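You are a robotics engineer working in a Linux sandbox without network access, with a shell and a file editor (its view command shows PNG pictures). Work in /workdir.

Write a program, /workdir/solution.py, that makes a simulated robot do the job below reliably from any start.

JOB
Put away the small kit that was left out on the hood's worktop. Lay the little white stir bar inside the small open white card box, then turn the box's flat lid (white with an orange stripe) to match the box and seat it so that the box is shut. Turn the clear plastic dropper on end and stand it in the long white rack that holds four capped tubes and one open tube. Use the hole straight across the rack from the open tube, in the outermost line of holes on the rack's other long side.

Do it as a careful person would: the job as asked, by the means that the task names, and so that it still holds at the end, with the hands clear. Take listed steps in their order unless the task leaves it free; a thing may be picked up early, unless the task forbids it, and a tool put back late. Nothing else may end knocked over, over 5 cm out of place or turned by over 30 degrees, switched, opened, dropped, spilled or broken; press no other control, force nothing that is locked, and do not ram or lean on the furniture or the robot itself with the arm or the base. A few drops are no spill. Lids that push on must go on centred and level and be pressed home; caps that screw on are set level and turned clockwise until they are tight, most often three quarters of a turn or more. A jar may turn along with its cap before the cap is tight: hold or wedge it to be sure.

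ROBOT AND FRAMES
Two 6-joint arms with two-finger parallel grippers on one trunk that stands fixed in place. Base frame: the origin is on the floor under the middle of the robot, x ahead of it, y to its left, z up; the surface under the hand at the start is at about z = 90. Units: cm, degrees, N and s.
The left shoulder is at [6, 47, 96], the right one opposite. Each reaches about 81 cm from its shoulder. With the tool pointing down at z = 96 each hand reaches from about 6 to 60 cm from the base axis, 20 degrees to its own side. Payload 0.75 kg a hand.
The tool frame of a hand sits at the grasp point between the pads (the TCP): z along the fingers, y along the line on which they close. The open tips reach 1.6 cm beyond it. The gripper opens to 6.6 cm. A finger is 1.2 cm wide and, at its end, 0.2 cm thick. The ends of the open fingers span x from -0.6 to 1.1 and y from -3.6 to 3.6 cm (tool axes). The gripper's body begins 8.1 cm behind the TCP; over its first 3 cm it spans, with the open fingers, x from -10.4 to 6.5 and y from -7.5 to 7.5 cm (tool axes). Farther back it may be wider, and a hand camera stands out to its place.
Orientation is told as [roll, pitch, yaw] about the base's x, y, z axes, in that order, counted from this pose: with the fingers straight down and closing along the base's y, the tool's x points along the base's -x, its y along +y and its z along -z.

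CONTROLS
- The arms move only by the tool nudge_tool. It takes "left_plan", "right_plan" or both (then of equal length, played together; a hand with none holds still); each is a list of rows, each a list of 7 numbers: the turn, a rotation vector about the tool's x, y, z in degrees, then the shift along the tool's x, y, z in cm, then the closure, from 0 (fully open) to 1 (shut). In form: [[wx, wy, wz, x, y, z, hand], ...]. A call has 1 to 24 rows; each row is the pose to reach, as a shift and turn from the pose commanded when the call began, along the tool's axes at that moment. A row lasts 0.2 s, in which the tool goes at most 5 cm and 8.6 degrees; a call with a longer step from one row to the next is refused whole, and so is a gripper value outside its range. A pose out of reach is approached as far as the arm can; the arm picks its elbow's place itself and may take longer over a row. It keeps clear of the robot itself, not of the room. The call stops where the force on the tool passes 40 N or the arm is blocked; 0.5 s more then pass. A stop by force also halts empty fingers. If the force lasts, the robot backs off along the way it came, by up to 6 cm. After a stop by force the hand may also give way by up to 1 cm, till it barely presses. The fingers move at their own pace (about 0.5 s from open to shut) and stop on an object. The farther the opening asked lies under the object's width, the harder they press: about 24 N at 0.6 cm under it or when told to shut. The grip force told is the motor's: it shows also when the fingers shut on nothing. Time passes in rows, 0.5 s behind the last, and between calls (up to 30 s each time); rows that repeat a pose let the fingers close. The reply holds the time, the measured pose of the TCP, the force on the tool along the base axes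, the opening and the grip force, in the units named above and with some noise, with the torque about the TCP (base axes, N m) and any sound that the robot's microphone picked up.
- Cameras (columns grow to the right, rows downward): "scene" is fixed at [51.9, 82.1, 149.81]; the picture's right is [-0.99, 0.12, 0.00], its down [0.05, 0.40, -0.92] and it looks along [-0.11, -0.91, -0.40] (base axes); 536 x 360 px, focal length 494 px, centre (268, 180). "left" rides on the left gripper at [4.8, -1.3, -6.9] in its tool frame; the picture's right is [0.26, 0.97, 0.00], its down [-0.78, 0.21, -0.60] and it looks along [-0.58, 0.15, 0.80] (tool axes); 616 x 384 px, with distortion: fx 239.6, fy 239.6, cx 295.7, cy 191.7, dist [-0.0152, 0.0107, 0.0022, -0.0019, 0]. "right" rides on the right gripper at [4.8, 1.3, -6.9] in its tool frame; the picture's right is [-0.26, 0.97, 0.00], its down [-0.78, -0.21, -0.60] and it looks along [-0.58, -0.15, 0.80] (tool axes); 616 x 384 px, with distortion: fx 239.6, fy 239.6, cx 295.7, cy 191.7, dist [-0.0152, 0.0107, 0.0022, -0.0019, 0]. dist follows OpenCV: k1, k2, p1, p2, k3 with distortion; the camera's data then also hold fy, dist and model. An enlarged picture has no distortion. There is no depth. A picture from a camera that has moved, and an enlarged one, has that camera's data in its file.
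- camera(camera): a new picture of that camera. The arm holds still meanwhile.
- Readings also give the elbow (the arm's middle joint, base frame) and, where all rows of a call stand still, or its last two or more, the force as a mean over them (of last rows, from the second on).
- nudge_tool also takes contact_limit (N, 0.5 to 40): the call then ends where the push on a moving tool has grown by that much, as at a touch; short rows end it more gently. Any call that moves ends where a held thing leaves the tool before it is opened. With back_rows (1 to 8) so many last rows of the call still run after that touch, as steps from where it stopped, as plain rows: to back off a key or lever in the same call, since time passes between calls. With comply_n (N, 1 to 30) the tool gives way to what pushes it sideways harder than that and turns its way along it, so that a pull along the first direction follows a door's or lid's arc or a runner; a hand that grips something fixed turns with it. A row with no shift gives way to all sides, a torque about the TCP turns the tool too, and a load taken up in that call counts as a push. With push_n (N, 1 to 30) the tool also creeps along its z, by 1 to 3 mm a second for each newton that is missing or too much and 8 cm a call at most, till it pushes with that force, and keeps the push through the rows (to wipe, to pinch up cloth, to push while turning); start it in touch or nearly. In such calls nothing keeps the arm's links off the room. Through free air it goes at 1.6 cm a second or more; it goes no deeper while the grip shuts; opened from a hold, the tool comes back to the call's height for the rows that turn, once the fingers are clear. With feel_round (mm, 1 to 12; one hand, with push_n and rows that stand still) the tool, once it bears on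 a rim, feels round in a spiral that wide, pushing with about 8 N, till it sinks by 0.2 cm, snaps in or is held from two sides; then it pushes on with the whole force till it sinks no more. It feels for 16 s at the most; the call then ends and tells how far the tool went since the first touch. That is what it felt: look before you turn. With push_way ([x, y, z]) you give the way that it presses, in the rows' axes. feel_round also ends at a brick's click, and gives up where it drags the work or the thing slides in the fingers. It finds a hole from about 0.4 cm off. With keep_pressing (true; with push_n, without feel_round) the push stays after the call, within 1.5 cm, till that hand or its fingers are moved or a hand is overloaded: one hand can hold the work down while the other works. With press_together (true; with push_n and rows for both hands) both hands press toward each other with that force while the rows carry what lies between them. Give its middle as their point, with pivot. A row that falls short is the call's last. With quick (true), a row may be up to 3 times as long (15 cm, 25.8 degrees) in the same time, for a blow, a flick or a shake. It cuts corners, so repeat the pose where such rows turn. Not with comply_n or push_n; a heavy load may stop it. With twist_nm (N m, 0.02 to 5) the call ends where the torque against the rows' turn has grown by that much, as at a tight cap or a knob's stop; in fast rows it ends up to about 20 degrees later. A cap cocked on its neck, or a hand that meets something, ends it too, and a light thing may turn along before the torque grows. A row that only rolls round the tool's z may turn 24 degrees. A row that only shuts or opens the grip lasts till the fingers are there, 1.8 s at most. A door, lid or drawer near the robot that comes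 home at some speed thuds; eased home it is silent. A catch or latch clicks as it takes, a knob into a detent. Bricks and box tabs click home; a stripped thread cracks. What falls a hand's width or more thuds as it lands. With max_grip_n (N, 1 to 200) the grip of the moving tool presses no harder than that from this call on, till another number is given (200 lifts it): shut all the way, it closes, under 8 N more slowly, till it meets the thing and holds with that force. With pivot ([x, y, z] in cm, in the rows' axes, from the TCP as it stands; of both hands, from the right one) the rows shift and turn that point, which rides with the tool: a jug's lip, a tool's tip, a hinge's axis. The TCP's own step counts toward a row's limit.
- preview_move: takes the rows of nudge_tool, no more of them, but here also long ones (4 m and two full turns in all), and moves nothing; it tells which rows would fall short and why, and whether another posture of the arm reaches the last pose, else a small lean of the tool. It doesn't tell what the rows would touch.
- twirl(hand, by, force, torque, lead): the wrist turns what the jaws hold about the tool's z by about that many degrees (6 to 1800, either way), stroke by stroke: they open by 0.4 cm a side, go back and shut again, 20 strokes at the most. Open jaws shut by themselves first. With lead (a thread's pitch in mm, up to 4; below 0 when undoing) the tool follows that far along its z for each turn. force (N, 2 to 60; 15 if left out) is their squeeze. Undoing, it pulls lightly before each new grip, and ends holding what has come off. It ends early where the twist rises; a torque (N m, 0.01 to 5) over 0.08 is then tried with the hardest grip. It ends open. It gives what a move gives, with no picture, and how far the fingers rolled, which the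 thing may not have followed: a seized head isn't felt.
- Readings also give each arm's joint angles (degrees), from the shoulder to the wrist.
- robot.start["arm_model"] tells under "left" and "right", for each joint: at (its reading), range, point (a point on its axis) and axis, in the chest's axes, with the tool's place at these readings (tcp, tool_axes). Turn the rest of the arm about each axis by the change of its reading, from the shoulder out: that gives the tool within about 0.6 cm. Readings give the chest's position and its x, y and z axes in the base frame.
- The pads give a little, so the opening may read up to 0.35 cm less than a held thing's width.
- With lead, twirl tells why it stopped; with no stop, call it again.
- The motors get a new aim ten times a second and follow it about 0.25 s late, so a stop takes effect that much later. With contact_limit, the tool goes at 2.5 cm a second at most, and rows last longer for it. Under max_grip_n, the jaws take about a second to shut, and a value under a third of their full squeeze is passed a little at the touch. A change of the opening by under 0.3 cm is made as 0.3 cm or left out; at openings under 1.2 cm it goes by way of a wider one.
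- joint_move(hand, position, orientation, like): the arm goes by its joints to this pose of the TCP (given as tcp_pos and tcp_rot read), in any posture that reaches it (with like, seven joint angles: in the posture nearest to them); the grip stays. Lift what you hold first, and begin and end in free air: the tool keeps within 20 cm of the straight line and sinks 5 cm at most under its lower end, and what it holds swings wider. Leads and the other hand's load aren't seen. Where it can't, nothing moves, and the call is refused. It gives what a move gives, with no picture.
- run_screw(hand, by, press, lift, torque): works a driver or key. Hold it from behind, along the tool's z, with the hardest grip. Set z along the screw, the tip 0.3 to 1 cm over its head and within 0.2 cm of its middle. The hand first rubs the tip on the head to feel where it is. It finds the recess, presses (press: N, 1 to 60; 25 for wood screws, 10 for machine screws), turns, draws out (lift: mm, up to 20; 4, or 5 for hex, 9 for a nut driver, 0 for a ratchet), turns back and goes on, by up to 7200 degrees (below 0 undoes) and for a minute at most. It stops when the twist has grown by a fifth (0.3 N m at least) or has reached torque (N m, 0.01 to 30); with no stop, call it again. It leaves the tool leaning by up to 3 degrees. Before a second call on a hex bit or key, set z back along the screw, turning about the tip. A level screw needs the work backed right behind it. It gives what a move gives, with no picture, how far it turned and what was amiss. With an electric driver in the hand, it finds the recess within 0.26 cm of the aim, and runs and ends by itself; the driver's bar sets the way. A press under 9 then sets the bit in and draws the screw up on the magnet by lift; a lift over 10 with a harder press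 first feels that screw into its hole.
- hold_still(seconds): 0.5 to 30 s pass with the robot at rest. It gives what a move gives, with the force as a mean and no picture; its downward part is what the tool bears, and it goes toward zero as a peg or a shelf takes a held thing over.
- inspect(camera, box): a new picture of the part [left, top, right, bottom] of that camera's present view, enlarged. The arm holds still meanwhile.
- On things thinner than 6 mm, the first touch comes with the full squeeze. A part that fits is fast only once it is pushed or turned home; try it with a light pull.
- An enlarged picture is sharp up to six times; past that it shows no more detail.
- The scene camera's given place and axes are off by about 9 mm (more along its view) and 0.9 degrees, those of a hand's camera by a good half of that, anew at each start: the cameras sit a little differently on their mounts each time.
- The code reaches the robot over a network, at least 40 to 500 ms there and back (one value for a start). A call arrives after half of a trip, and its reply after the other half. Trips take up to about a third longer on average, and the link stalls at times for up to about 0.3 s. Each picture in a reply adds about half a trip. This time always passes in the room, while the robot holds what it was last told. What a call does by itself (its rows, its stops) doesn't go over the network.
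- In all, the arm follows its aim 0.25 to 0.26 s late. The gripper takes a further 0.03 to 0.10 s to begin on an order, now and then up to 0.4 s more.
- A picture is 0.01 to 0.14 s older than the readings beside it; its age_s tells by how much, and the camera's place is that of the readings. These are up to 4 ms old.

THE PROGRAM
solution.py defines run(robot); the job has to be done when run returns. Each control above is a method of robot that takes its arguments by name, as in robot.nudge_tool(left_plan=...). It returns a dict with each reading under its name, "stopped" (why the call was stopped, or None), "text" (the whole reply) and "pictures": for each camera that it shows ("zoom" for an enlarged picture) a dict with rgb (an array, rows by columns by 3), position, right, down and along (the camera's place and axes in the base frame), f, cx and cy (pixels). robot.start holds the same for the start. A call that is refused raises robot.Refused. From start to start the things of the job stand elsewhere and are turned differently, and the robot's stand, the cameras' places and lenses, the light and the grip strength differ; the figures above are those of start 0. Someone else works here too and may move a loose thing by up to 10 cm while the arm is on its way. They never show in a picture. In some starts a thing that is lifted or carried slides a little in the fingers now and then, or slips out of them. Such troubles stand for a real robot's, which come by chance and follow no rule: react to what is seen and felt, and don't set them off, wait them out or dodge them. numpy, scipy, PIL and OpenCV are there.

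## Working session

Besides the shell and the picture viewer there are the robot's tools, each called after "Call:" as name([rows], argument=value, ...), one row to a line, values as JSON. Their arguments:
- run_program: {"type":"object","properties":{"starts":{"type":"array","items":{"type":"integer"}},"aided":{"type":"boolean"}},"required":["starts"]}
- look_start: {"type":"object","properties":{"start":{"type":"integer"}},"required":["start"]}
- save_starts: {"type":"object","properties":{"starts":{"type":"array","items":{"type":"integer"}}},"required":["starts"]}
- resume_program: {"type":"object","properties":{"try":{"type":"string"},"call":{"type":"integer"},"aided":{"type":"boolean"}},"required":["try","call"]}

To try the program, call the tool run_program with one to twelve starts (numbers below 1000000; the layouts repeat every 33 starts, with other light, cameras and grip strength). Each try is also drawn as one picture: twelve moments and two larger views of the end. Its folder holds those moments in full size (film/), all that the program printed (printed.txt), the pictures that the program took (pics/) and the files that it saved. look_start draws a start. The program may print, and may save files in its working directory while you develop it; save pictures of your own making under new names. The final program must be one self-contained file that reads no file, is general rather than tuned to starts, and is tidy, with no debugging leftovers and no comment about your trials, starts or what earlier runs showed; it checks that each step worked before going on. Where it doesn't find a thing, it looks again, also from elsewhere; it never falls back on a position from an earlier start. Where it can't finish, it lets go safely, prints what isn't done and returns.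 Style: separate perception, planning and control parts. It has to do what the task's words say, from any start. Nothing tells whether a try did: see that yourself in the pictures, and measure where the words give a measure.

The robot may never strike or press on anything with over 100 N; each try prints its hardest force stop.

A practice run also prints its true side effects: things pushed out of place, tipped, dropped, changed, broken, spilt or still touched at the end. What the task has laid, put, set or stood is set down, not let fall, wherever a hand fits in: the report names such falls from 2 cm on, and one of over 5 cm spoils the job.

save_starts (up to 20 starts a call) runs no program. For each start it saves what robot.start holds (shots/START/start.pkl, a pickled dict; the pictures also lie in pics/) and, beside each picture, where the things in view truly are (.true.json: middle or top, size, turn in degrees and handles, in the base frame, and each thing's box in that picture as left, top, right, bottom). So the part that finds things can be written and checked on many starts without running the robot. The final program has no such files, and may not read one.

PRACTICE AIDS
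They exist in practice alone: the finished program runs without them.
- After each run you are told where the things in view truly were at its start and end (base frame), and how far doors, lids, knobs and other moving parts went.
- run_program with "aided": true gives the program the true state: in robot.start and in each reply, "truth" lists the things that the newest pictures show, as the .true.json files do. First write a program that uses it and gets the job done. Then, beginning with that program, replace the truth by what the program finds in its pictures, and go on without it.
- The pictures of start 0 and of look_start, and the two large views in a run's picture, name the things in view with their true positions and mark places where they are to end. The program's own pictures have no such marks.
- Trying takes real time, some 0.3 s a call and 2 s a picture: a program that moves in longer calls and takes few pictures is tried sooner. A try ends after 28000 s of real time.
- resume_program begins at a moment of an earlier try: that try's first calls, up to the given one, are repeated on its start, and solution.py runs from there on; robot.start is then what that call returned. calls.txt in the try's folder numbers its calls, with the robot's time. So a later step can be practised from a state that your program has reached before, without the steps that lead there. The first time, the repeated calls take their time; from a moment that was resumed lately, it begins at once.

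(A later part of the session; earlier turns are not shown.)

```bash
cd /workdir && cat src/p3_shapes.py
```

```text
# ----------------------------------------------------------------------------------------------
# Perception 2: what the things look like, and how they are found and measured in one picture
# ----------------------------------------------------------------------------------------------

TABLE = 90.0
X, Y = np.eye(3)[:2]


def flat(x, y, yaw, lift=0.0):
    """The pose of a thing that lies level, its underside `lift` above the worktop."""
    return pose(turn(2, yaw), np.stack(np.broadcast_arrays(x, y, TABLE + lift), -1))


def row(start, end, count=4):
    return np.linspace(start, end, count)


def ring(radius, first=0.0, last=330.0, count=12):
    return radius * turn(2, np.linspace(first, last, count))[:, :2, 0]


def sides(length, width):
    """The four sides of a rectangle: middle, half the side as a vector, outward direction."""
    return [(out * np.dot(abs(out), [length, width, 0]) / 2,
             np.cross(UP, out) * np.dot(abs(out), [width, length, 0]) / 2, out)
            for out in (X, Y, -X, -Y)]


class Solid(NamedTuple):
    """An upright block, its sides rounded out by a radius that runs from its foot to its top."""
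    foot: np.ndarray
    size: tuple
    radius: tuple = (0.0, 0.0)
    margin: float = 0.0

    def distance(self, points):
        local = (points - self.foot[:3, 3]) @ self.foot[:3, :3]
        beyond = abs(local[..., :2]) - np.array(self.size[:2]) / 2
        side = (np.linalg.norm(np.maximum(beyond, 0), axis=-1) + np.minimum(beyond.max(-1), 0)
                - np.interp(local[..., 2], [0, self.size[2]], self.radius))
        over = local[..., 2] - self.size[2]
        return (np.hypot(np.maximum(side, 0), np.maximum(over, 0))
                + np.minimum(np.maximum(side, over), 0) - self.margin)

    def cloud(self, spacing=3.0):
        steps = [np.linspace(0, 1, 2 + int(s / spacing)) for s in self.size]
        points = (grid(*steps) - [0.5, 0.5, 0]) * self.size
        if max(self.radius):
            radii = np.interp(points[:, 2], [0, self.size[2]], self.radius)[:, None, None]
            points = points[:, None] + radii * np.c_[ring(1.0), np.zeros(12)]
        return apply(self.foot, points.reshape(-1, 3))


def block(T, x, y, z, radius=(0.0, 0.0), margin=0.0):
    """The solid that spans these ranges of frame T."""
    return Solid(T @ pose(None, [np.mean(x), np.mean(y), z[0]]), tuple(np.ptp([x, y, z], axis=1)),
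                 radius, margin)


class Probe(NamedTuple):
    """On a level plane through a thing, `inner` points outdo `outer` ones by about `contrast`."""
    channel: str
    height: float
    inner: np.ndarray
    outer: np.ndarray
    contrast: float


def side_probes(length, width, inset, outset, channel, height, contrast, centre=(0.0, 0.0)):
    """Probes along the sides of a rectangle, two to a long side."""
    probes = []
    for middle, half, out in sides(length, width):
        for part in ([(-0.8, -0.1), (0.1, 0.8)] if out[1] else [(-0.5, 0.5)]):
            line = (middle + row(*part)[:, None] * half)[:, :2] + centre
            probes.append(Probe(channel, height, line - inset * out[:2], line + outset * out[:2],
                                contrast))
    return probes


class Shape:
    """A thing's looks. Its frame lies in the middle of its underside, x along its length."""
    name, size, period, probes = "", (0.0, 0.0, 0.0), 180.0, []
    yaw_step, play, sure, lead = 5.0, 0.0, 0.45, np.zeros(3)

    def edges(self, eye):
        return []

    def corners(self):
        length, width, height = self.size
        return grid([-length / 2, length / 2], [-width / 2, width / 2], [0, height])

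    def solids(self, T):
        return [Solid(T, self.size, margin=0.2)]

    def cloud(self):
        return np.concatenate([solid.cloud(1.2) for solid in self.solids(np.eye(4))])


class Lid(Shape):
    name, size, period = "lid", (7.2, 4.2, 0.3), 360.0
    STRIPE, STRIPE_AT = (6.4, 1.0), 1.3
    probes = (side_probes(*STRIPE, 0.45, 0.7, "orange", 0.3, 25, (0, STRIPE_AT))
              + [p for p in side_probes(*size[:2], 0.45, 0.7, "bright", 0.3, 15)
                 if p.inner[:, 1].min() < 1])

    def edges(self, eye):
        top = self.size[2] * UP
        edges = [Edge(middle - half + top + self.STRIPE_AT * Y,
                      middle + half + top + self.STRIPE_AT * Y, out, "orange")
                 for middle, half, out in sides(*self.STRIPE)]
        for middle, half, out in sides(*self.size[:2]):
            seen = max(0.0, unit(eye - middle) @ out)
            level = top / 2 if seen else top
            edges.append(Edge(middle - 0.9 * half + level, middle + 0.9 * half + level, out,
                              slack=0.02 + 0.15 * seen))
        return edges


class Box(Shape):
    name, size = "box", (7.0, 4.0, 2.7)
    WALL = 0.3
    probes = (side_probes(6.7, 3.7, 0.0, 0.6, "bright", 2.7, 10)
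              + side_probes(6.7, 3.7, 0.0, -0.5, "bright", 2.7, 10))

    def edges(self, eye):
        top, edges = self.size[2] * UP, []
        faces = [(eye - middle) @ out > 0 for middle, _, out in sides(*self.size[:2])]
        for i, (middle, half, out) in enumerate(sides(*self.size[:2])):
            inner = middle - self.WALL * out + top
            edges.append(Edge(inner - 0.7 * half, inner + 0.7 * half, -out, slack=0.04))
            if unit(eye - middle) @ out > 0.25:
                edges.append(Edge(middle - 0.8 * half, middle + 0.8 * half, out, slack=0.08))
            elif not faces[i]:
                edges.append(Edge(middle - 0.8 * half + top, middle + 0.8 * half + top, out))
            if faces[i] != faces[(i + 1) % 4]:
                corner = middle + half
                away = unit(np.cross(UP, corner - eye))
                edges.append(Edge(corner + 0.25 * top, corner + 0.9 * top,
                                  away * np.sign(away @ (out + unit(half))), slack=0.06))
        return edges

    def rim_vote(self, picture, T):
        """How much the visible part of the open rim stands out near pose T; None if too little shows."""
        points = np.concatenate([
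            middle + row(-0.8, 0.8, 7 + 6 * abs(int(out[1])))[:, None, None] * half + np.outer([0, -0.4, 0.45], out)
            for middle, half, out in sides(6.7, 3.7)]) + self.size[2] * UP
        shifts = grid(row(-0.3, 0.3, 7), row(-0.3, 0.3, 7), [0])
        points = apply(T, points + shifts[:, None, None])
        shown = picture.shows(points).all((0, 2))
        bright = picture.sample(picture.channel("bright"), picture.project(points))[:, shown]
        excess = bright[..., 0] - bright[..., 1:].max(-1)
        return np.mean(excess / (abs(excess) + 10), axis=1).max() if shown.sum() >= 3 else None


class Rod(Shape):
    """A round thing about the x of its `axis` frame, with straight stretches and round ends."""
    axis, channel, stretches, ends = np.eye(4), "bright", [], []

    def edges(self, eye):
        eye, edges = apply(inverse(self.axis), eye), []
        across = unit(np.cross(X, eye))
        for start, end, radius in self.stretches:
            edges += [Edge(start * X + radius * out, end * X + radius * out, out, self.channel, 0.04)
                      for out in (across, -across)]
        for place, radius in self.ends:
            out = unit(np.cross(across, place * X - eye))
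            out *= np.sign(out[0] * place)
            tip = place * X + radius * out
            half = max(0.1, 0.35 * radius) * across
            edges.append(Edge(tip - half, tip + half, out, self.channel, 0.08, reach=2.0))
        return [edge.moved(self.axis) for edge in edges]


class Bar(Rod):
    name, size, axis = "stir bar", (3.8, 1.0, 1.0), pose(None, 0.5 * UP)
    stretches, ends = [(-1.3, 1.3, 0.5)], [(-1.4, 0.5), (1.4, 0.5)]
    probes = 2 * [Probe("bright", 0.5, row((s * 1.0, 0), (s * 1.5, 0), 2),
                        row((s * 2.6, -0.3), (s * 2.6, 0.3), 3), 35) for s in (-1, 1)] + [
        Probe("bright", 0.5, row((x - 0.4, 0), (x + 0.4, 0), 3),
              row((x - 0.4, y), (x + 0.4, y), 3), 35) for x in (-1.1, 0, 1.1) for y in (-1.05, 1.05)]


class Dropper(Rod):
    """Its tip lies toward +x."""
    name, size, period, channel = "dropper", (15.5, 1.3, 1.3), 360.0, "pale"
    axis, yaw_step, play = pose(turn(1, 1.7), 0.53 * UP), 2.5, 3.5
    stretches = [(-6.6, -4.2, 0.64), (-2.6, 0.0, 0.35), (0.0, 1.8, 0.32), (1.8, 3.6, 0.28),
                 (3.6, 5.4, 0.23), (5.4, 7.2, 0.18)]
    ends, TIP = [(-7.1, 0.6), (7.55, 0.15)], 7.7
    lead = apply(axis, TIP * X)
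    probes = [Probe("pale", 0.55, row((start, s * inner), (end, s * inner), 6),
                    row((start, s * outer), (end, s * outer), 6), 10)
              for start, end, inner, outer in [(-7.0, -5.6, 0.4, 1.2), (-5.4, -4.0, 0.4, 1.2),
                                               (-2.8, -0.2, 0.1, 0.8), (0.0, 2.6, 0.1, 0.8),
                                               (2.8, 4.8, 0.0, 0.65), (5.0, 7.0, 0.0, 0.55)]
              for s in (-1, 1)]
    probes += [Probe("pale", 0.55, row((-7.1, -0.3), (-7.1, 0.3)), row((-8.4, -0.3), (-8.4, 0.3)), 10),
               Probe("pale", 0.55, row((6.4, 0), (7.2, 0)), row((8.1, 0), (8.9, 0)), 6),
               Probe("pale", 0.55, grid([-4.6, -4.2], [-0.5, 0.5]), grid([-2.6, -2.2], [-0.6, 0.6]), 6)]

    def solids(self, T):
        return [block(T, (-7.75, -3.2), (-0.65, 0.65), (0, 1.4), margin=0.2),
                block(T, (-3.2, 7.75), (-0.4, 0.4), (0, 1.0), margin=0.2)]


class Rack(Shape):
    """The line of holes with the tubes lies toward +y."""
    name, size, period, yaw_step = "rack", (23.6, 8.3, 5.2), 360.0, 4.0
    PITCH, FLOOR, CAPS = 1.9, 0.5, {7: "red", 8: "blue", 9: "blue", 10: "red"}

    def __init__(self):
        self.probes, self.wires = [], []
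        for column, colour in self.CAPS.items():
            cap = self.hole(column, 3)[:2]
            for first in (0, 180):
                outer = cap + ring(1.6, first + 20, first + 160, 4)
                if colour == "blue":
                    outer = np.array([self.hole(c, 3)[:2] for c in (7, 10)])
                self.probes.append(Probe(colour, 9.9, cap + ring(0.55, first, first + 135, 4), outer, 60))
        top = self.size[2] - 0.05
        for column in np.arange(2.5, 10):
            self.wires.append(Edge(self.hole(column, -0.4, top), self.hole(column, 2.4, top), X,
                                   slack=0.05, ridge=0.3))
        for line, first in grid([-0.5, 0.5, 1.5, 2.5], [2.5, 6.0]):
            self.wires.append(Edge(self.hole(first, line, top), self.hole(first + 3.5, line, top), Y,
                                   slack=0.07, ridge=0.3))
        for wire in self.wires[::2] + self.wires[9::2]:
            line, beside = row(wire.start, wire.end, 5)[:, :2], 0.45 * wire.outward[:2]
            self.probes.append(Probe("bright", top, line, np.r_[line - beside, line + beside], 20))

    def hole(self, column, line, height=0.0):
        return np.array([(column - 5.5) * self.PITCH, (line - 1.5) * self.PITCH, height])

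    def edges(self, eye):
        return self.wires

    def corners(self):
        return np.r_[grid([-6, 10], [-4.2, 4.2], [5.2]), grid([0, 10], [3.8], [10.6])]

    def solids(self, T):
        return [Solid(T, self.size, margin=0.3), block(T, (-2, 10), (1.9, 3.8), (0, 10.6), margin=0.8)]

    def tubes(self, picture, T):
        """For each uncapped hole in the tubes' line, how much a pale upright band stands in it."""
        found = {}
        for column in set(range(12)) - set(self.CAPS):
            axis = apply(T, row(self.hole(column, 3, 5.4), self.hole(column, 3, 8.2), 12))
            points = axis + np.array([-0.95, -0.3, 0, 0.3, 0.95])[:, None, None] * T[:3, 0]
            facing = unit(np.cross(UP, picture.eye - axis[0])) @ T[:3, 0]
            if facing > 0.8 and picture.shows(points).all():
                pale = picture.sample(picture.channel("pale"), picture.project(points))
                found[column] = np.mean(np.tanh((pale[1:4].mean(0) - pale[[0, 4]].max(0)) / 30))
        return found


class Hood:
    """The hood's fixtures, placed by the flask of cyan liquid that stands on the hotplate."""
    WORK = np.array([[-15.0, 7.0], [15.0, 46.0]])
    LIQUID = np.concatenate([np.c_[ring(radius, 0, 350, 36), np.full(36, height)]
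                             for radius, height in [(6.3, 10.3), (4.3, 18.7)]])

    def __init__(self, T, doubt):
        self.pose, self.doubt = T, doubt

    @classmethod
    def likeness(cls, picture, T):
        """The area (cm2) of the flask's outline that is cyan, less the area that is not."""
        pixels = picture.project(apply(T, cls.LIQUID))
        pixels = pixels[pixels[:, 0] > NOWHERE]
        if len(pixels) < 3:
            return 0.0
        inside = np.zeros_like(picture.free, np.uint8)
        cv2.fillConvexPoly(inside, cv2.convexHull(np.rint(16 * pixels).astype(np.int32)), 1, shift=4)
        inside = (inside > 0) & (picture.free > 0)
        votes = np.clip((picture.channel("cyan")[inside] - 15) / 12, -0.7, 1)
        return votes.sum() / picture.scale(T[:3, 3] + 14 * UP) ** 2

    @classmethod
    def find(cls, pictures, doubt, near=None):
        """The hood as these pictures show it, or None."""
        def support(T):
            return sum(cls.likeness(picture, T) for picture in pictures)

        starts = [] if near is None else [near]
        for picture in pictures if near is None else []:
            for blob in blobs(picture, "cyan", 30, 200):
                x, y, _ = picture.at_height(blob.mean(0), TABLE + 14)
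                starts += [flat(x, y, 0.0)] if 25 < x < 65 and abs(y) < 80 else []
        fits = []
        for T in starts:
            for step in (3, 3, 1.5, 1.5, 0.7, 0.7, 0.3, 0.3):
                T = max(shifted(T, step * grid([0, -1, 1], [0, -1, 1], [0])), key=support)
            fits.append(T)
        best = max(fits, key=support, default=None)
        return cls(best, doubt) if fits and support(best) > 30 else None

    def area(self):
        return self.pose[:2, 3] + self.WORK

    def patches(self, with_rack):
        """Parts of the worktop, each as points, that one picture apiece can cover."""
        parts = [((-14, -1), (10, 25)), ((-14, -1), (25, 40)), ((-2, 11), (25, 40)), ((-2, 11), (10, 25))]
        patches = [grid(np.linspace(*x, 3), np.linspace(*y, 3), [0]) for x, y in parts]
        patches += [grid([14, 22], [11, 18, 25], [5, 10])] if with_rack else []
        return [apply(self.pose, patch) for patch in patches]

    def blanket(self, far, height):
        """A layer over the work area that stands for things not yet found."""
        return block(self.pose, (self.WORK[0, 0], far), self.WORK[:, 1], (0, height))

    def fixtures(self):
        """Hotplate, flask, thermometer and stand, then the hood's post and its sill."""
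        T, axis = self.pose, (0, 0)
        return [block(T, (-15.1, 8.7), (-7.9, 7.5), (0, 7.8), margin=0.8),
                block(T, axis, axis, (0, 10), (7.6, 7.6), 0.8),
                block(T, axis, axis, (10, 13), (6.6, 6.6), 1.2),
                block(T, axis, axis, (13, 25), (6.6, 2.2), 1.5),
                block(T, axis, axis, (25, 42), (2.2, 2.2), 1.5),
                block(T, (0, 9), (-1.5, 1.5), (33, 42), margin=1.5),
                block(T, (7.5, 7.5), axis, (0, 50), (0.8, 0.8), 1.5),
                block(T, (-19.4, -16.0), (40.5, 43.4), (0, 90), margin=1.5),
                block(T, (-23, -16), (-20, 60), (0, 0.6))]

    def solids(self):
        """The fixtures, and the other apparatus behind the rack and to both sides of the work."""
        T = self.pose
        others = [block(T, (24, 50), (-60, 100), (0, 80), margin=1.0),
                  block(T, (-16, 30), (-42, -19), (0, 36)),
                  block(T, (10, 30), (48, 100), (0, 16), margin=1.0)]
        return [s._replace(margin=s.margin + self.doubt) for s in self.fixtures() + others]


LID, BOX, BAR, DROPPER, RACK = Lid(), Box(), Bar(), Dropper(), Rack()


def share_shown(picture, shape, T):
    """The share of the shape's probes that the picture shows."""
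    points = [np.r_[probe.inner, probe.outer] for probe in shape.probes]
    return np.mean([picture.shows(apply(T, np.c_[p, np.full(len(p), probe.height)])).all()
                    for p, probe in zip(points, shape.probes)])


class Match(NamedTuple):
    """A place for a shape, the share of its probes that are in view there, and their mean vote."""
    pose: np.ndarray
    seen: float
    score: float


def spot(picture, shape, area, yaws, lift=0.0, handicap=None, benefit=0.1, step=0.15):
    """The best Match within `area` (two corners); a hidden probe's vote is `benefit`."""
    reach = int(np.ceil(max(np.linalg.norm(p.outer, axis=1).max() for p in shape.probes) / step)) + 1
    xs, ys = (low + step * np.arange(-reach, (high - low) / step + reach + 1)
              for low, high in np.transpose(area))
    floor = np.stack(np.meshgrid(xs, ys, indexing="ij"), -1)
    inside = np.s_[reach:-reach, reach:-reach]
    planes = {}
    for channel, height in {(p.channel, p.height) for p in shape.probes}:
        pixels = picture.project(np.dstack([floor, np.full(floor.shape[:2], TABLE + lift + height)]))
        values = cv2.GaussianBlur(picture.sample(picture.channel(channel), pixels), (0, 0), 0.6)
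        planes[channel, height] = np.where(picture.sample(picture.free, pixels, 0) > 0.99, values,
                                           np.float32(np.nan))
    rows, columns = floor[inside].shape[:2]
    handicap = 0.0 if handicap is None else handicap(floor[inside])

    def mean(plane, points):
        return sum(plane[i:i + rows, j:j + columns]
                   for i, j in reach + np.rint(points / step).astype(int)) / len(points)

    best, match, count = -np.inf, None, len(shape.probes)
    for yaw in yaws:
        back, total, seen = turn(2, yaw)[:2, :2].T, 0.0, 0.0
        for probe in shape.probes:
            plane = planes[probe.channel, probe.height]
            excess = mean(plane, probe.inner @ back) - mean(plane, probe.outer @ back)
            shown = np.isfinite(excess)
            vote = excess / (abs(excess) + np.float32(probe.contrast))
            total, seen = total + np.where(shown, vote, 0), seen + shown.astype(np.float32)
        merit = (total + benefit * (count - seen)) / count - handicap
        i = np.unravel_index(merit.argmax(), merit.shape)
        if merit[i] > best:
            best = merit[i]
            match = Match(flat(*floor[inside][i], yaw, lift), seen[i] / count, total[i] / max(seen[i], 1))
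    return match


def spot_near(picture, shape, T, slack, sweep=10.0):
    """The best Match within `slack` cm and `sweep` degrees of pose T."""
    centre, slack = T[:2, 3], max(slack, shape.play)
    yaws = heading(T[:, 0]) + np.linspace(-sweep, sweep, 1 + 2 * round(2 * sweep / shape.yaw_step))
    return spot(picture, shape, [centre - slack, centre + slack], yaws, T[2, 3] - TABLE,
                lambda xy: 0.04 * ((xy - centre) ** 2).sum(-1) / slack ** 2, benefit=0.6)


def trace(picture, shape, T, freedom, reaches=(0.3, 0.15)):
    """Measure the shape's edges near pose T, refitting T after each pass: (marks, pose)."""
    marks, first = Marks.join([]), T
    for reach in reaches:
        pixels = max(1.5, reach * float(picture.scale(T[:3, 3])))
        found = [measure_edge(picture, edge.moved(T), pixels * edge.reach)
                 for edge in shape.edges(apply(inverse(T), picture.eye))]
        marks = Marks.join([f[0] for f in found if f]).moved(inverse(T))
        T = fit_pose(marks, picture.pose, first, freedom)
    return marks, T


def scores(picture, shape, poses):
    """The mean vote of the shape's probes at each of these poses; a hidden probe's vote is small."""
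    total = 0.0
    for channel, height, inner, outer, contrast in shape.probes:
        points = np.r_[inner, outer]
        pixels = picture.project(apply(poses, np.c_[points, np.full(len(points), height)]))
        values = picture.sample(picture.channel(channel), pixels)
        excess = values[:, :len(inner)].mean(1) - values[:, len(inner):].mean(1)
        shown = (picture.sample(picture.free, pixels, outside=0) > 0.99).all(1)
        total = total + np.where(shown, excess / (abs(excess) + contrast), 0.25)
    return total / len(shape.probes)


def centred(held, pinched):
    """A held thing's pose in the tool's frame, once the fingers have drawn this point between them."""
    across = held[:3, np.argmax(abs(held[1, :2]))]
    axis = np.cross(across, Y * np.sign(across[1]))
    rotation = from_rotvec(np.degrees(axis[2]) * UP) @ held[:3, :3]
    return pose(rotation, apply(held, pinched) * [1, 0, 1] - rotation @ pinched)


def trace_held(picture, shape, held):
    """The pose of a thing between the fingers, near `held`; the picture is placed in the tool's frame."""
    marks, T = trace(picture, shape, held, [0.3, 0.03, 0.2, 0.5, 3.0, 1.0], (0.4, 0.25, 0.15))
    print("held", len(marks.sigma), difference(T, held).round(2), scores(picture, shape, np.array([held, T])))
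    return T


def finger_edges(opening):
    """The straight parts of the open fingers' outlines, in the tool's frame."""
    edges = []
    for s in (-1, 1):
        back, front, outer, back_root, outer_root = (
            np.array([x, s * (opening / 2 + y), z]) for x, y, z in
            [(-0.19, 0, 1.6), (0.8, 0, 1.6), (0.8, 0.19, 1.6), (-1.43, 0.34, -2), (1.33, 1.31, -1)])
        edges += [Edge(back, back_root, X, slack=0.005), Edge(back, front, -UP, slack=0.005),
                  Edge(outer, outer_root, -X, slack=0.005)]
    return edges


def trace_fingers(picture, mount, opening, search):
    """Marks of the fingers in the tool's frame; with `search` the mount may be a cm or two off."""
    placed, picture.pose, edges = picture.pose, mount, finger_edges(opening)
    zoom = picture.focal[0] / 240
    if search:
        shifts, support = grid(*[np.arange(-45, 46, 1.5) / 240] * 2), 0.0
        shade = np.log(picture.channel("bright") + 20)
        for edge in edges:
            _, plane, normal = edge_samples(picture, edge, 12)
            beside, on = (picture.sample(shade, picture.pixel(plane + shifts[:, None] + s * normal))
                          for s in (-0.01, 0.01))
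            support = support + np.clip(beside - on, 0, 0.7).sum(1)
        picture.pose = shifted(mount, -9.5 * mount[:3, :2] @ shifts[support.argmax()])
    for reach in (12, 6, 3, 2) if search else (3,):
        found = [measure_edge(picture, edge, reach * zoom, masked=False) for edge in edges]
        marks = Marks.join([f[0] for f in found if f and f[1] > 10])
        tool = fit_pose(marks, mount, mount @ inverse(picture.pose), [1, 1, 1, 0.3, 0.3, 0.3])
        picture.pose = inverse(tool) @ mount
    picture.pose = placed
    return marks
```

```bash
cd /workdir && cat src/p4_world.py src/p6_control.py
```

```text
# ----------------------------------------------------------------------------------------------
# Perception 3: one estimate of the arm's errors, the cameras' mounts and the things' places
# ----------------------------------------------------------------------------------------------

class View:
    """One standstill of the arm, with its joints as read; none for the fixed scene camera."""

    def __init__(self, joints=None):
        self.joints, self.wobble = joints, np.zeros(6)


class Stay:
    """One stay of a thing in one place."""

    def __init__(self, shape, T):
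        self.shape, self.pose, self.first, self.confirmed = shape, T, T, False


class Sighting(NamedTuple):
    view: View
    stay: Stay
    marks: Marks


def by_camera(slope, thing, camera):
    """Turn a derivative by the thing's twist into one by the camera's twist."""
    lever = np.radians(np.cross(thing[:3, 3] - camera[:3, 3], slope[:, :3]))
    return -np.c_[slope[:, :3], slope[:, 3:] + lever]


class Estimate:
    """Fits the joints' offsets and sag, both cameras' errors and all stays to all sightings."""
    OFFSET, SAG, MOUNT, SCENE = np.s_[0:6], np.s_[6:12], np.s_[12:18], np.s_[18:24]
    SPREAD = np.array([1.2, 1.2, 1.5, 2.5, 2.5, 3.0] + [0.01, 0.04, 0.1, 0.3, 0.5, 0.01]
                      + [0.5] * 6 + [0.7] * 3 + [0.6] * 3)
    WOBBLE = np.array([0.025] * 3 + [0.06] * 3)
    ROAM = np.array([3.0, 3.0, 10.0])

    def __init__(self, kinematics, hand_camera, scene_camera):
        self.kinematics, self.told_mount, self.told_scene = kinematics, hand_camera, scene_camera
        self.errors = np.zeros(len(self.SPREAD))
        self.scene = View()
        self.fingers = Marks.join([])
        self.sightings = []

    def true_joints(self, read, errors=None):
        errors = self.errors if errors is None else errors
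        return read + errors[self.OFFSET] + errors[self.SAG] * self.kinematics.gravity(read)

    def read_joints(self, true):
        read = true - self.errors[self.OFFSET]
        return read + true - self.true_joints(read)

    def mount(self, errors=None):
        return displaced(self.told_mount, (self.errors if errors is None else errors)[self.MOUNT])

    def cameras(self, views, errors=None):
        errors = self.errors if errors is None else errors
        joints = np.array([np.zeros(6) if v.joints is None else v.joints for v in views])
        poses = self.kinematics.forward(self.true_joints(joints, errors)) @ self.mount(errors)
        poses[[v.joints is None for v in views]] = displaced(self.told_scene, errors[self.SCENE])
        return displaced(poses, [v.wobble for v in views])

    def aim(self, picture):
        picture.pose = self.cameras([picture.view])[0]
        return picture

    def solve(self, softness=(30.0, 8.0, 3.0, 2.0, 2.0)):
        views = list(dict.fromkeys([self.scene] + [s.view for s in self.sightings]))
        stays = list(dict.fromkeys(s.stay for s in self.sightings))
        count = len(self.errors)
        spread = np.r_[self.SPREAD, np.tile(self.WOBBLE, len(views)), np.tile(self.ROAM, len(stays))]
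        at = {v: count + 6 * i + np.arange(6) for i, v in enumerate(views)}
        at.update({s: count + 6 * len(views) + 3 * i + np.arange(3) for i, s in enumerate(stays)})
        level = [0, 1, 5]
        for soft in softness:
            cameras, mount = self.cameras(views), self.mount()
            chain = np.stack([difference(self.cameras(views, self.errors + 1e-3 * e), cameras)
                              for e in np.eye(count)], -1) / 1e-3
            misfit, slope = self.fingers.residuals(mount, np.eye(4))
            terms = [(np.arange(count)[self.MOUNT], by_camera(slope, np.eye(4), mount), misfit)]
            for view, stay, marks in self.sightings:
                i = views.index(view)
                misfit, slope = marks.residuals(cameras[i], stay.pose)
                own = by_camera(slope, stay.pose, cameras[i])
                terms.append((np.r_[:count, at[view], at[stay]],
                              np.c_[own @ chain[i], own, slope[:, level]], misfit))
            state = np.concatenate([self.errors] + [v.wobble for v in views]
                                   + [difference(s.pose, s.first)[level] for s in stays])
            normal, gradient = np.diag(spread ** -2), state / spread ** 2
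            for index, slope, misfit in terms:
                weighted = slope.T / (1 + (misfit / soft) ** 2)
                normal[np.ix_(index, index)] += weighted @ slope
                gradient[index] += weighted @ misfit
            step = -np.linalg.solve(normal, gradient)
            self.errors = self.errors + step[:count]
            for view in views:
                view.wobble = view.wobble + step[at[view]]
            for stay in stays:
                stay.pose = displaced(stay.pose, step[at[stay]] @ np.eye(6)[level])


class World:
    """Where the things are, as far as the pictures have shown."""
    LEVEL = np.array([1.0, 1.0, 0.0, 0.0, 0.0, 6.0])

    def __init__(self, estimate, hood):
        self.estimate, self.hood = estimate, hood
        self.stays = {}
        self.missing = [LID, BOX, RACK, DROPPER, BAR]
        self.last_seen, self.refuted, self.extras = {}, [], []
        self.tube_votes = np.zeros(12)

    def pose(self, shape):
        if shape not in self.stays:
            raise Trouble(f"the {shape.name} is not where it was")
        return self.stays[shape].pose

    def put(self, shape, T):
        self.remove(shape)
        self.stays[shape] = Stay(shape, T)

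    def remove(self, shape):
        self.stays.pop(shape, None)
        self.missing = [other for other in self.missing if other is not shape]

    def lose(self, shape, near):
        self.remove(shape)
        self.missing.append(shape)
        self.last_seen[shape] = flat(*near[:2, 3], heading(near[:, 0]))

    def things(self, *but):
        return [solid for shape, stay in self.stays.items() if shape not in but
                for solid in shape.solids(stay.pose)]

    def solids(self, *but):
        """All that the arm has to keep clear of, save the given things."""
        solids = self.hood.solids() + self.things(*but) + self.extras
        if RACK in self.missing:
            solids.append(self.hood.blanket(26.0, 11.0))
        elif BOX in self.missing:
            solids.append(self.hood.blanket(15.0, 3.0))
        return solids

    def unhidden(self, picture, shape):
        """The picture without the parts that show other things."""
        others = self.hood.fixtures()
        for other, stay in self.stays.items():
            under = stay.pose[2, 3] < self.stays.get(shape, stay).pose[2, 3] - 1
            if other is not shape and not under:
                others += other.solids(stay.pose)
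        return self.estimate.aim(picture).without([solid.cloud() for solid in others])

    def slack(self, view):
        """How far from its expected place a thing may appear, for want of calibration."""
        views = {s.view for s in self.estimate.sightings}
        if view.joints is None:
            return 1.2 if view in views else 5.0
        return np.interp(len(views), [1, 2, 5], [5.0, 3.5, 1.2])

    def follow(self, picture, shapes=None, trusted=True):
        """Look for known things where they were, and return those that are seen.

        A trusted picture with a good view of a thing's place also tells that it has moved or gone.
        """
        fresh, movable, slack = [], [], self.slack(picture.view)
        for shape in [s for s in shapes or self.stays if s in self.stays]:
            stay, clear = self.stays[shape], self.unhidden(picture, shape)
            shown = share_shown(clear, shape, stay.pose)
            if shown < 0.3:
                continue
            match = spot_near(clear, shape, stay.pose, slack)
            if match.score > shape.sure and match.seen > (0.3 if slack < 2 else 0.6):
                tilt = 0.1 * slack
                marks, T = trace(clear, shape, match.pose, [0.4, 0.4, tilt, 6 * tilt, 6 * tilt, 3],
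                                 (0.35, 0.2, 0.15))
                fresh += [Sighting(picture.view, stay, marks)] if len(marks.sigma) >= 4 else []
                if trusted and match.seen > 0.65:
                    movable.append(stay)
                    stay.confirmed = True
                for column, vote in RACK.tubes(picture, T).items() if shape is RACK else []:
                    self.tube_votes[column] += vote
            elif trusted and shown > 0.65 and match.score * match.seen < 0.8 * shape.sure * shown:
                self.lose(shape, stay.pose)
                self.refuted += [] if stay.confirmed else [(shape, stay.pose[:2, 3])]
        return [s.stay.shape for s in self.absorb(picture, fresh, movable)] if fresh else []

    def absorb(self, picture, fresh, movable):
        """Add sightings to the estimate. One that stands apart starts a new stay, or is left out."""
        old, kept = self.estimate.sightings, []
        self.estimate.sightings = old + fresh
        self.estimate.solve()
        self.estimate.aim(picture)
        for view, stay, marks in fresh:
            own, corners = fit_pose(marks, picture.pose, stay.pose, self.LEVEL), stay.shape.corners()
            apart = np.linalg.norm(apply(own, corners) - apply(stay.pose, corners), axis=1).max()
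            if apart < 0.15 + 3.0 / picture.scale(own[:3, 3]):
                kept.append(Sighting(view, stay, marks))
            elif stay in movable:
                self.put(stay.shape, own)
                kept.append(Sighting(view, self.stays[stay.shape], marks))
        self.estimate.sightings = old + kept
        self.estimate.solve((3.0, 2.0, 2.0))
        self.estimate.aim(picture)
        return kept

    def candidate(self, clear, shape):
        """The likeliest place of a missing thing in one picture."""
        area = self.hood.area() + [[-4, -3], [10 if shape is RACK else 4, 8]]
        solids = self.hood.fixtures()[:1] + self.things(shape)
        wrong = [place for other, place in self.refuted if other is shape]

        def handicap(xy):
            points = np.dstack([xy, np.full(xy.shape[:2], TABLE + 0.1)])
            taken = np.min([solid.distance(points) + solid.margin for solid in solids], axis=0) < 0.3
            return taken + sum(0.25 * (np.linalg.norm(xy - place, axis=2) < 2.5) for place in wrong)

        return spot(clear, shape, area, np.arange(0, shape.period, shape.yaw_step),
                    handicap=handicap, step=0.18).pose

    def search(self, pictures, shapes=None):
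        """Take up those missing things on which the pictures agree."""
        for shape in [s for s in shapes or self.missing if s in self.missing]:
            clears, best = [self.unhidden(picture, shape) for picture in pictures], (0.05, None)
            for T in [self.candidate(clear, shape) for clear in clears]:
                matches = [spot_near(c, shape, T, self.slack(c.view), 6.0) for c in clears]
                votes = [m.seen ** 2 * (m.score - shape.sure) for m in matches]
                if sum(votes) > best[0] and max(m.seen for m in matches) > 0.6:
                    best = (sum(votes), matches[np.argmax(votes)].pose, np.argsort(votes)[::-1])
            if best[1] is not None:
                self.put(shape, best[1])
                for i in best[2]:
                    self.follow(pictures[i], [shape], trusted=False)

    def open_tube(self):
        """The rack's column that holds the open tube, or None while that is unclear."""
        second, first = np.argsort(self.tube_votes)[-2:]
        return first if self.tube_votes[first] > max(self.tube_votes[second], 0) + 0.6 else None
# ----------------------------------------------------------------------------------------------
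# Control: making a soft arm with friction go where it is meant to
# ----------------------------------------------------------------------------------------------

def read_pose(reading, side):
    rotation = Rotation.from_euler("xyz", reading[side + "_tcp_rot"], degrees=True).as_matrix()
    return pose(rotation @ DOWN, reading[side + "_tcp_pos"])


class Friction:
    """Learns how far each joint's command must lead it: a middle, plus or minus a dead band."""

    def __init__(self, kinematics):
        self.kinematics = kinematics
        self.state = np.array([0, -0.9, 0.2, 0, -0.2, 0] + [0.15, 1.1, 0.45, 0.3, 0.35, 0.25])
        self.doubt = np.diag(np.array([0.2, 0.5, 0.4, 0.3, 0.3, 0.3]
                                      + [0.1, 0.4, 0.2, 0.15, 0.15, 0.15]) ** 2)

    def lead(self, ways):
        return self.state[:6] + ways * self.state[6:]

    def learn(self, command, before, after, ways):
        moved = after - before
        self.doubt[:6, :6] += np.diag((0.04 + 0.004 * np.minimum(abs(moved), 40)) ** 2)
        surprise = command - after - self.lead(ways)
        told = (ways != 0) & ((moved * ways > 0.3) | (surprise * ways > 0))
        here = self.kinematics.forward(after)
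        slope = difference(self.kinematics.forward(after + 0.01 * np.eye(6)), here).T / 0.01
        jitter = np.linalg.pinv(slope) * [0.07, 0.07, 0.07, 0.1, 0.1, 0.1]
        noise = (jitter @ jitter.T + 0.01 * np.eye(6))[np.ix_(told, told)]
        model = np.c_[np.eye(6), np.diag(ways)][told]
        gain = self.doubt @ model.T @ np.linalg.inv(model @ self.doubt @ model.T + noise)
        self.state = self.state + gain @ np.clip(surprise[told], -1.5, 1.5)
        self.doubt = self.doubt - gain @ model @ self.doubt


class Arm:
    """One arm, moved in true joint angles and true poses as far as the estimate knows them."""

    def __init__(self, robot, estimate):
        self.robot, self.estimate, self.kinematics = robot, estimate, estimate.kinematics
        self.side = self.kinematics.side
        self.friction = Friction(self.kinematics)
        self.reading = robot.start
        self.closure = 0.0
        self.command = read_pose(self.reading, self.side)

    @property
    def read(self):
        told = self.kinematics.joints(self.reading)
        solved = self.kinematics.solve(read_pose(self.reading, self.side), flip=told[4] < 0)
        return solved if (abs(solved - told) < 1.5).all() else told

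    @property
    def joints(self):
        return self.estimate.true_joints(self.read)

    @property
    def tool(self):
        return self.kinematics.forward(self.joints)

    @property
    def opening(self):
        return self.reading[self.side + "_width"]

    def call(self, control, **arguments):
        """Use one of the robot's controls; Trouble if it is refused or stops short."""
        try:
            self.reading = getattr(self.robot, control)(**arguments)
        except self.robot.Refused as refusal:
            raise Trouble(f"a move was refused ({refusal})") from refusal
        if self.reading["stopped"] or "out of reach" in self.reading["text"]:
            self.command = self.kinematics.forward(self.read + self.friction.lead(0))
            raise Trouble(f"a move was cut short ({self.reading['stopped'] or 'out of reach'})")

    def synchronise(self):
        """Command the pose that holds the arm where it is, so that the command is known."""
        self.command = self.kinematics.forward(self.read + self.friction.lead(0))
        angles = Rotation.from_matrix(self.command[:3, :3] @ DOWN).as_euler("xyz", degrees=True)
        self.call("joint_move", hand=self.side, position=self.command[:3, 3].tolist(),
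                  orientation=angles.tolist(), like=list(self.reading[self.side + "_joint angles"]))

    def send(self, poses, **options):
        """Play commanded tool poses as rows."""
        for first in range(0, len(poses), 24):
            part = poses[first:first + 24]
            steps = difference(inverse(self.command) @ part, np.eye(4))
            rows = np.c_[steps[:, 3:], steps[:, :3], np.full(len(part), self.closure)].tolist()
            self.call("nudge_tool", **{self.side + "_plan": rows}, **options)
            self.command = part[-1]

    def follow(self, way, pace=2.5, learn=True, corners=True):
        """Go through these postures, about `pace` cm to a row, leading each joint's friction."""
        before = last = self.read
        ways, postures = np.zeros(6), []
        for goal in self.estimate.read_joints(np.asarray(way)):
            step = difference(*self.kinematics.forward([goal, last]))
            length = max(np.linalg.norm(step[:3]), 0.4 * np.linalg.norm(step[3:]),
                         0.5 * abs(goal - last) @ SWING)
            ways = np.where(abs(goal - last) > 0.08, np.sign(goal - last), 0.0)
            postures += postures[-1:] if corners else []
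            postures += list(np.linspace(last, goal, 2 + int(length / pace))[1:]
                             + self.friction.lead(ways))
            last = goal
        poses = [self.command]
        for goal in self.kinematics.forward(postures + postures[-1:]):
            step = difference(goal, poses[-1])
            count = 1 + int(max(np.linalg.norm(step[:3]) / 4.5, np.linalg.norm(step[3:]) / 8))
            poses += list(displaced(poses[-1], np.arange(1, count + 1)[:, None] / count * step))
        self.send(np.array(poses[1:]))
        if learn:
            self.friction.learn(postures[-1], before, self.read, ways)

    def line(self, goal, pace=0.8, learn=True):
        """Go straight to a tool pose."""
        step = difference(goal, self.tool)
        count = 1 + int(np.linalg.norm(step[:3]) / 2.5)
        way = self.kinematics.solve(
            displaced(self.tool, np.arange(1, count + 1)[:, None] / count * step))
        if not np.isfinite(way).all() or abs(way[0] - self.joints).max() > 45:
            raise Trouble("a straight move is out of reach")
        self.follow(way, pace, learn, corners=False)

    def miss(self, goal, point=TIPS):
        """How far a point of the tool is from its place in the goal pose, and the turn left."""
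        return np.r_[apply(goal, point) - apply(self.tool, point), difference(goal, self.tool)[3:]]

    def settle(self, goal, within=0.08, point=TIPS, tries=5):
        """Go to a pose and correct until the point is there, above all sideways."""
        for _ in range(tries):
            self.line(goal)
            miss = self.miss(goal, point)
            if np.linalg.norm(miss[:3] * [1, 1, 0.3]) < within and np.linalg.norm(miss[3:]) < 1.0:
                return

    def touch(self, goal, way, point=TIPS, beyond=1.0):
        """Creep along `way` through the goal until something bears; the height left above the goal."""
        for depth in np.arange(-0.25, beyond, 0.25):
            before = self.miss(goal, point)[2]
            self.line(shifted(goal, depth * way), pace=0.4, learn=False)
            if depth > 0 and self.miss(goal, point)[2] - before < 0.08:
                break
        return -self.miss(goal, point)[2]

    def rise(self, height):
        """Go straight up, or as near to that as the arm reaches, and take up a known command there."""
        for way in (UP, unit(UP - self.tool[:3, 2]), -self.tool[:3, 2]):
            if np.isfinite(self.kinematics.solve(shifted(self.tool, 1.3 * height * way))).all():
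                self.line(shifted(self.tool, height * way), learn=False)
                break
        self.synchronise()

    def relax(self):
        """Stop pressing, without moving."""
        self.line(self.tool, learn=False)

    def grip(self, opening, force=None):
        """Move the fingers and wait for them."""
        self.closure = float(np.clip(1 - opening / FULL_OPENING, 0, 1))
        self.send(np.repeat(self.command[None], 5, axis=0), **({"max_grip_n": force} if force else {}))


class Cameras:
    """The pictures of one arm's hand camera and of the scene camera."""

    def __init__(self, robot, estimate):
        self.robot, self.estimate, self.side = robot, estimate, estimate.kinematics.side

    def hand(self):
        picture = Picture(self.robot.camera(camera=self.side)["pictures"][self.side])
        picture.view = View(self.estimate.kinematics.solve(picture.told @ inverse(self.estimate.told_mount)))
        return self.estimate.aim(picture)

    def scene(self):
        picture = Picture(self.robot.camera(camera="scene")["pictures"]["scene"])
        picture.view = self.estimate.scene
        return self.estimate.aim(picture)

    def closer(self, picture, points, pad=14):
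        """An enlarged picture of the part that shows these points; None if that gains little."""
        pixels, size = picture.project(points), np.array([picture.width, picture.height])
        low, high = np.clip([pixels.min(0) - pad, pixels.max(0) + pad], 0, size)
        half = size / 2 * max(1 / 6, *((high - low) / size))
        if half[0] > size[0] / 3 or (high <= low).any():
            return None
        middle = np.clip((low + high) / 2, half, size - half)
        reply = self.robot.inspect(camera="scene" if picture.view.joints is None else self.side,
                                   box=[int(v) for v in np.r_[middle - half, middle + half]])
        enlarged = Picture(reply["pictures"]["zoom"])
        enlarged.view = picture.view
        return self.estimate.aim(enlarged)
```

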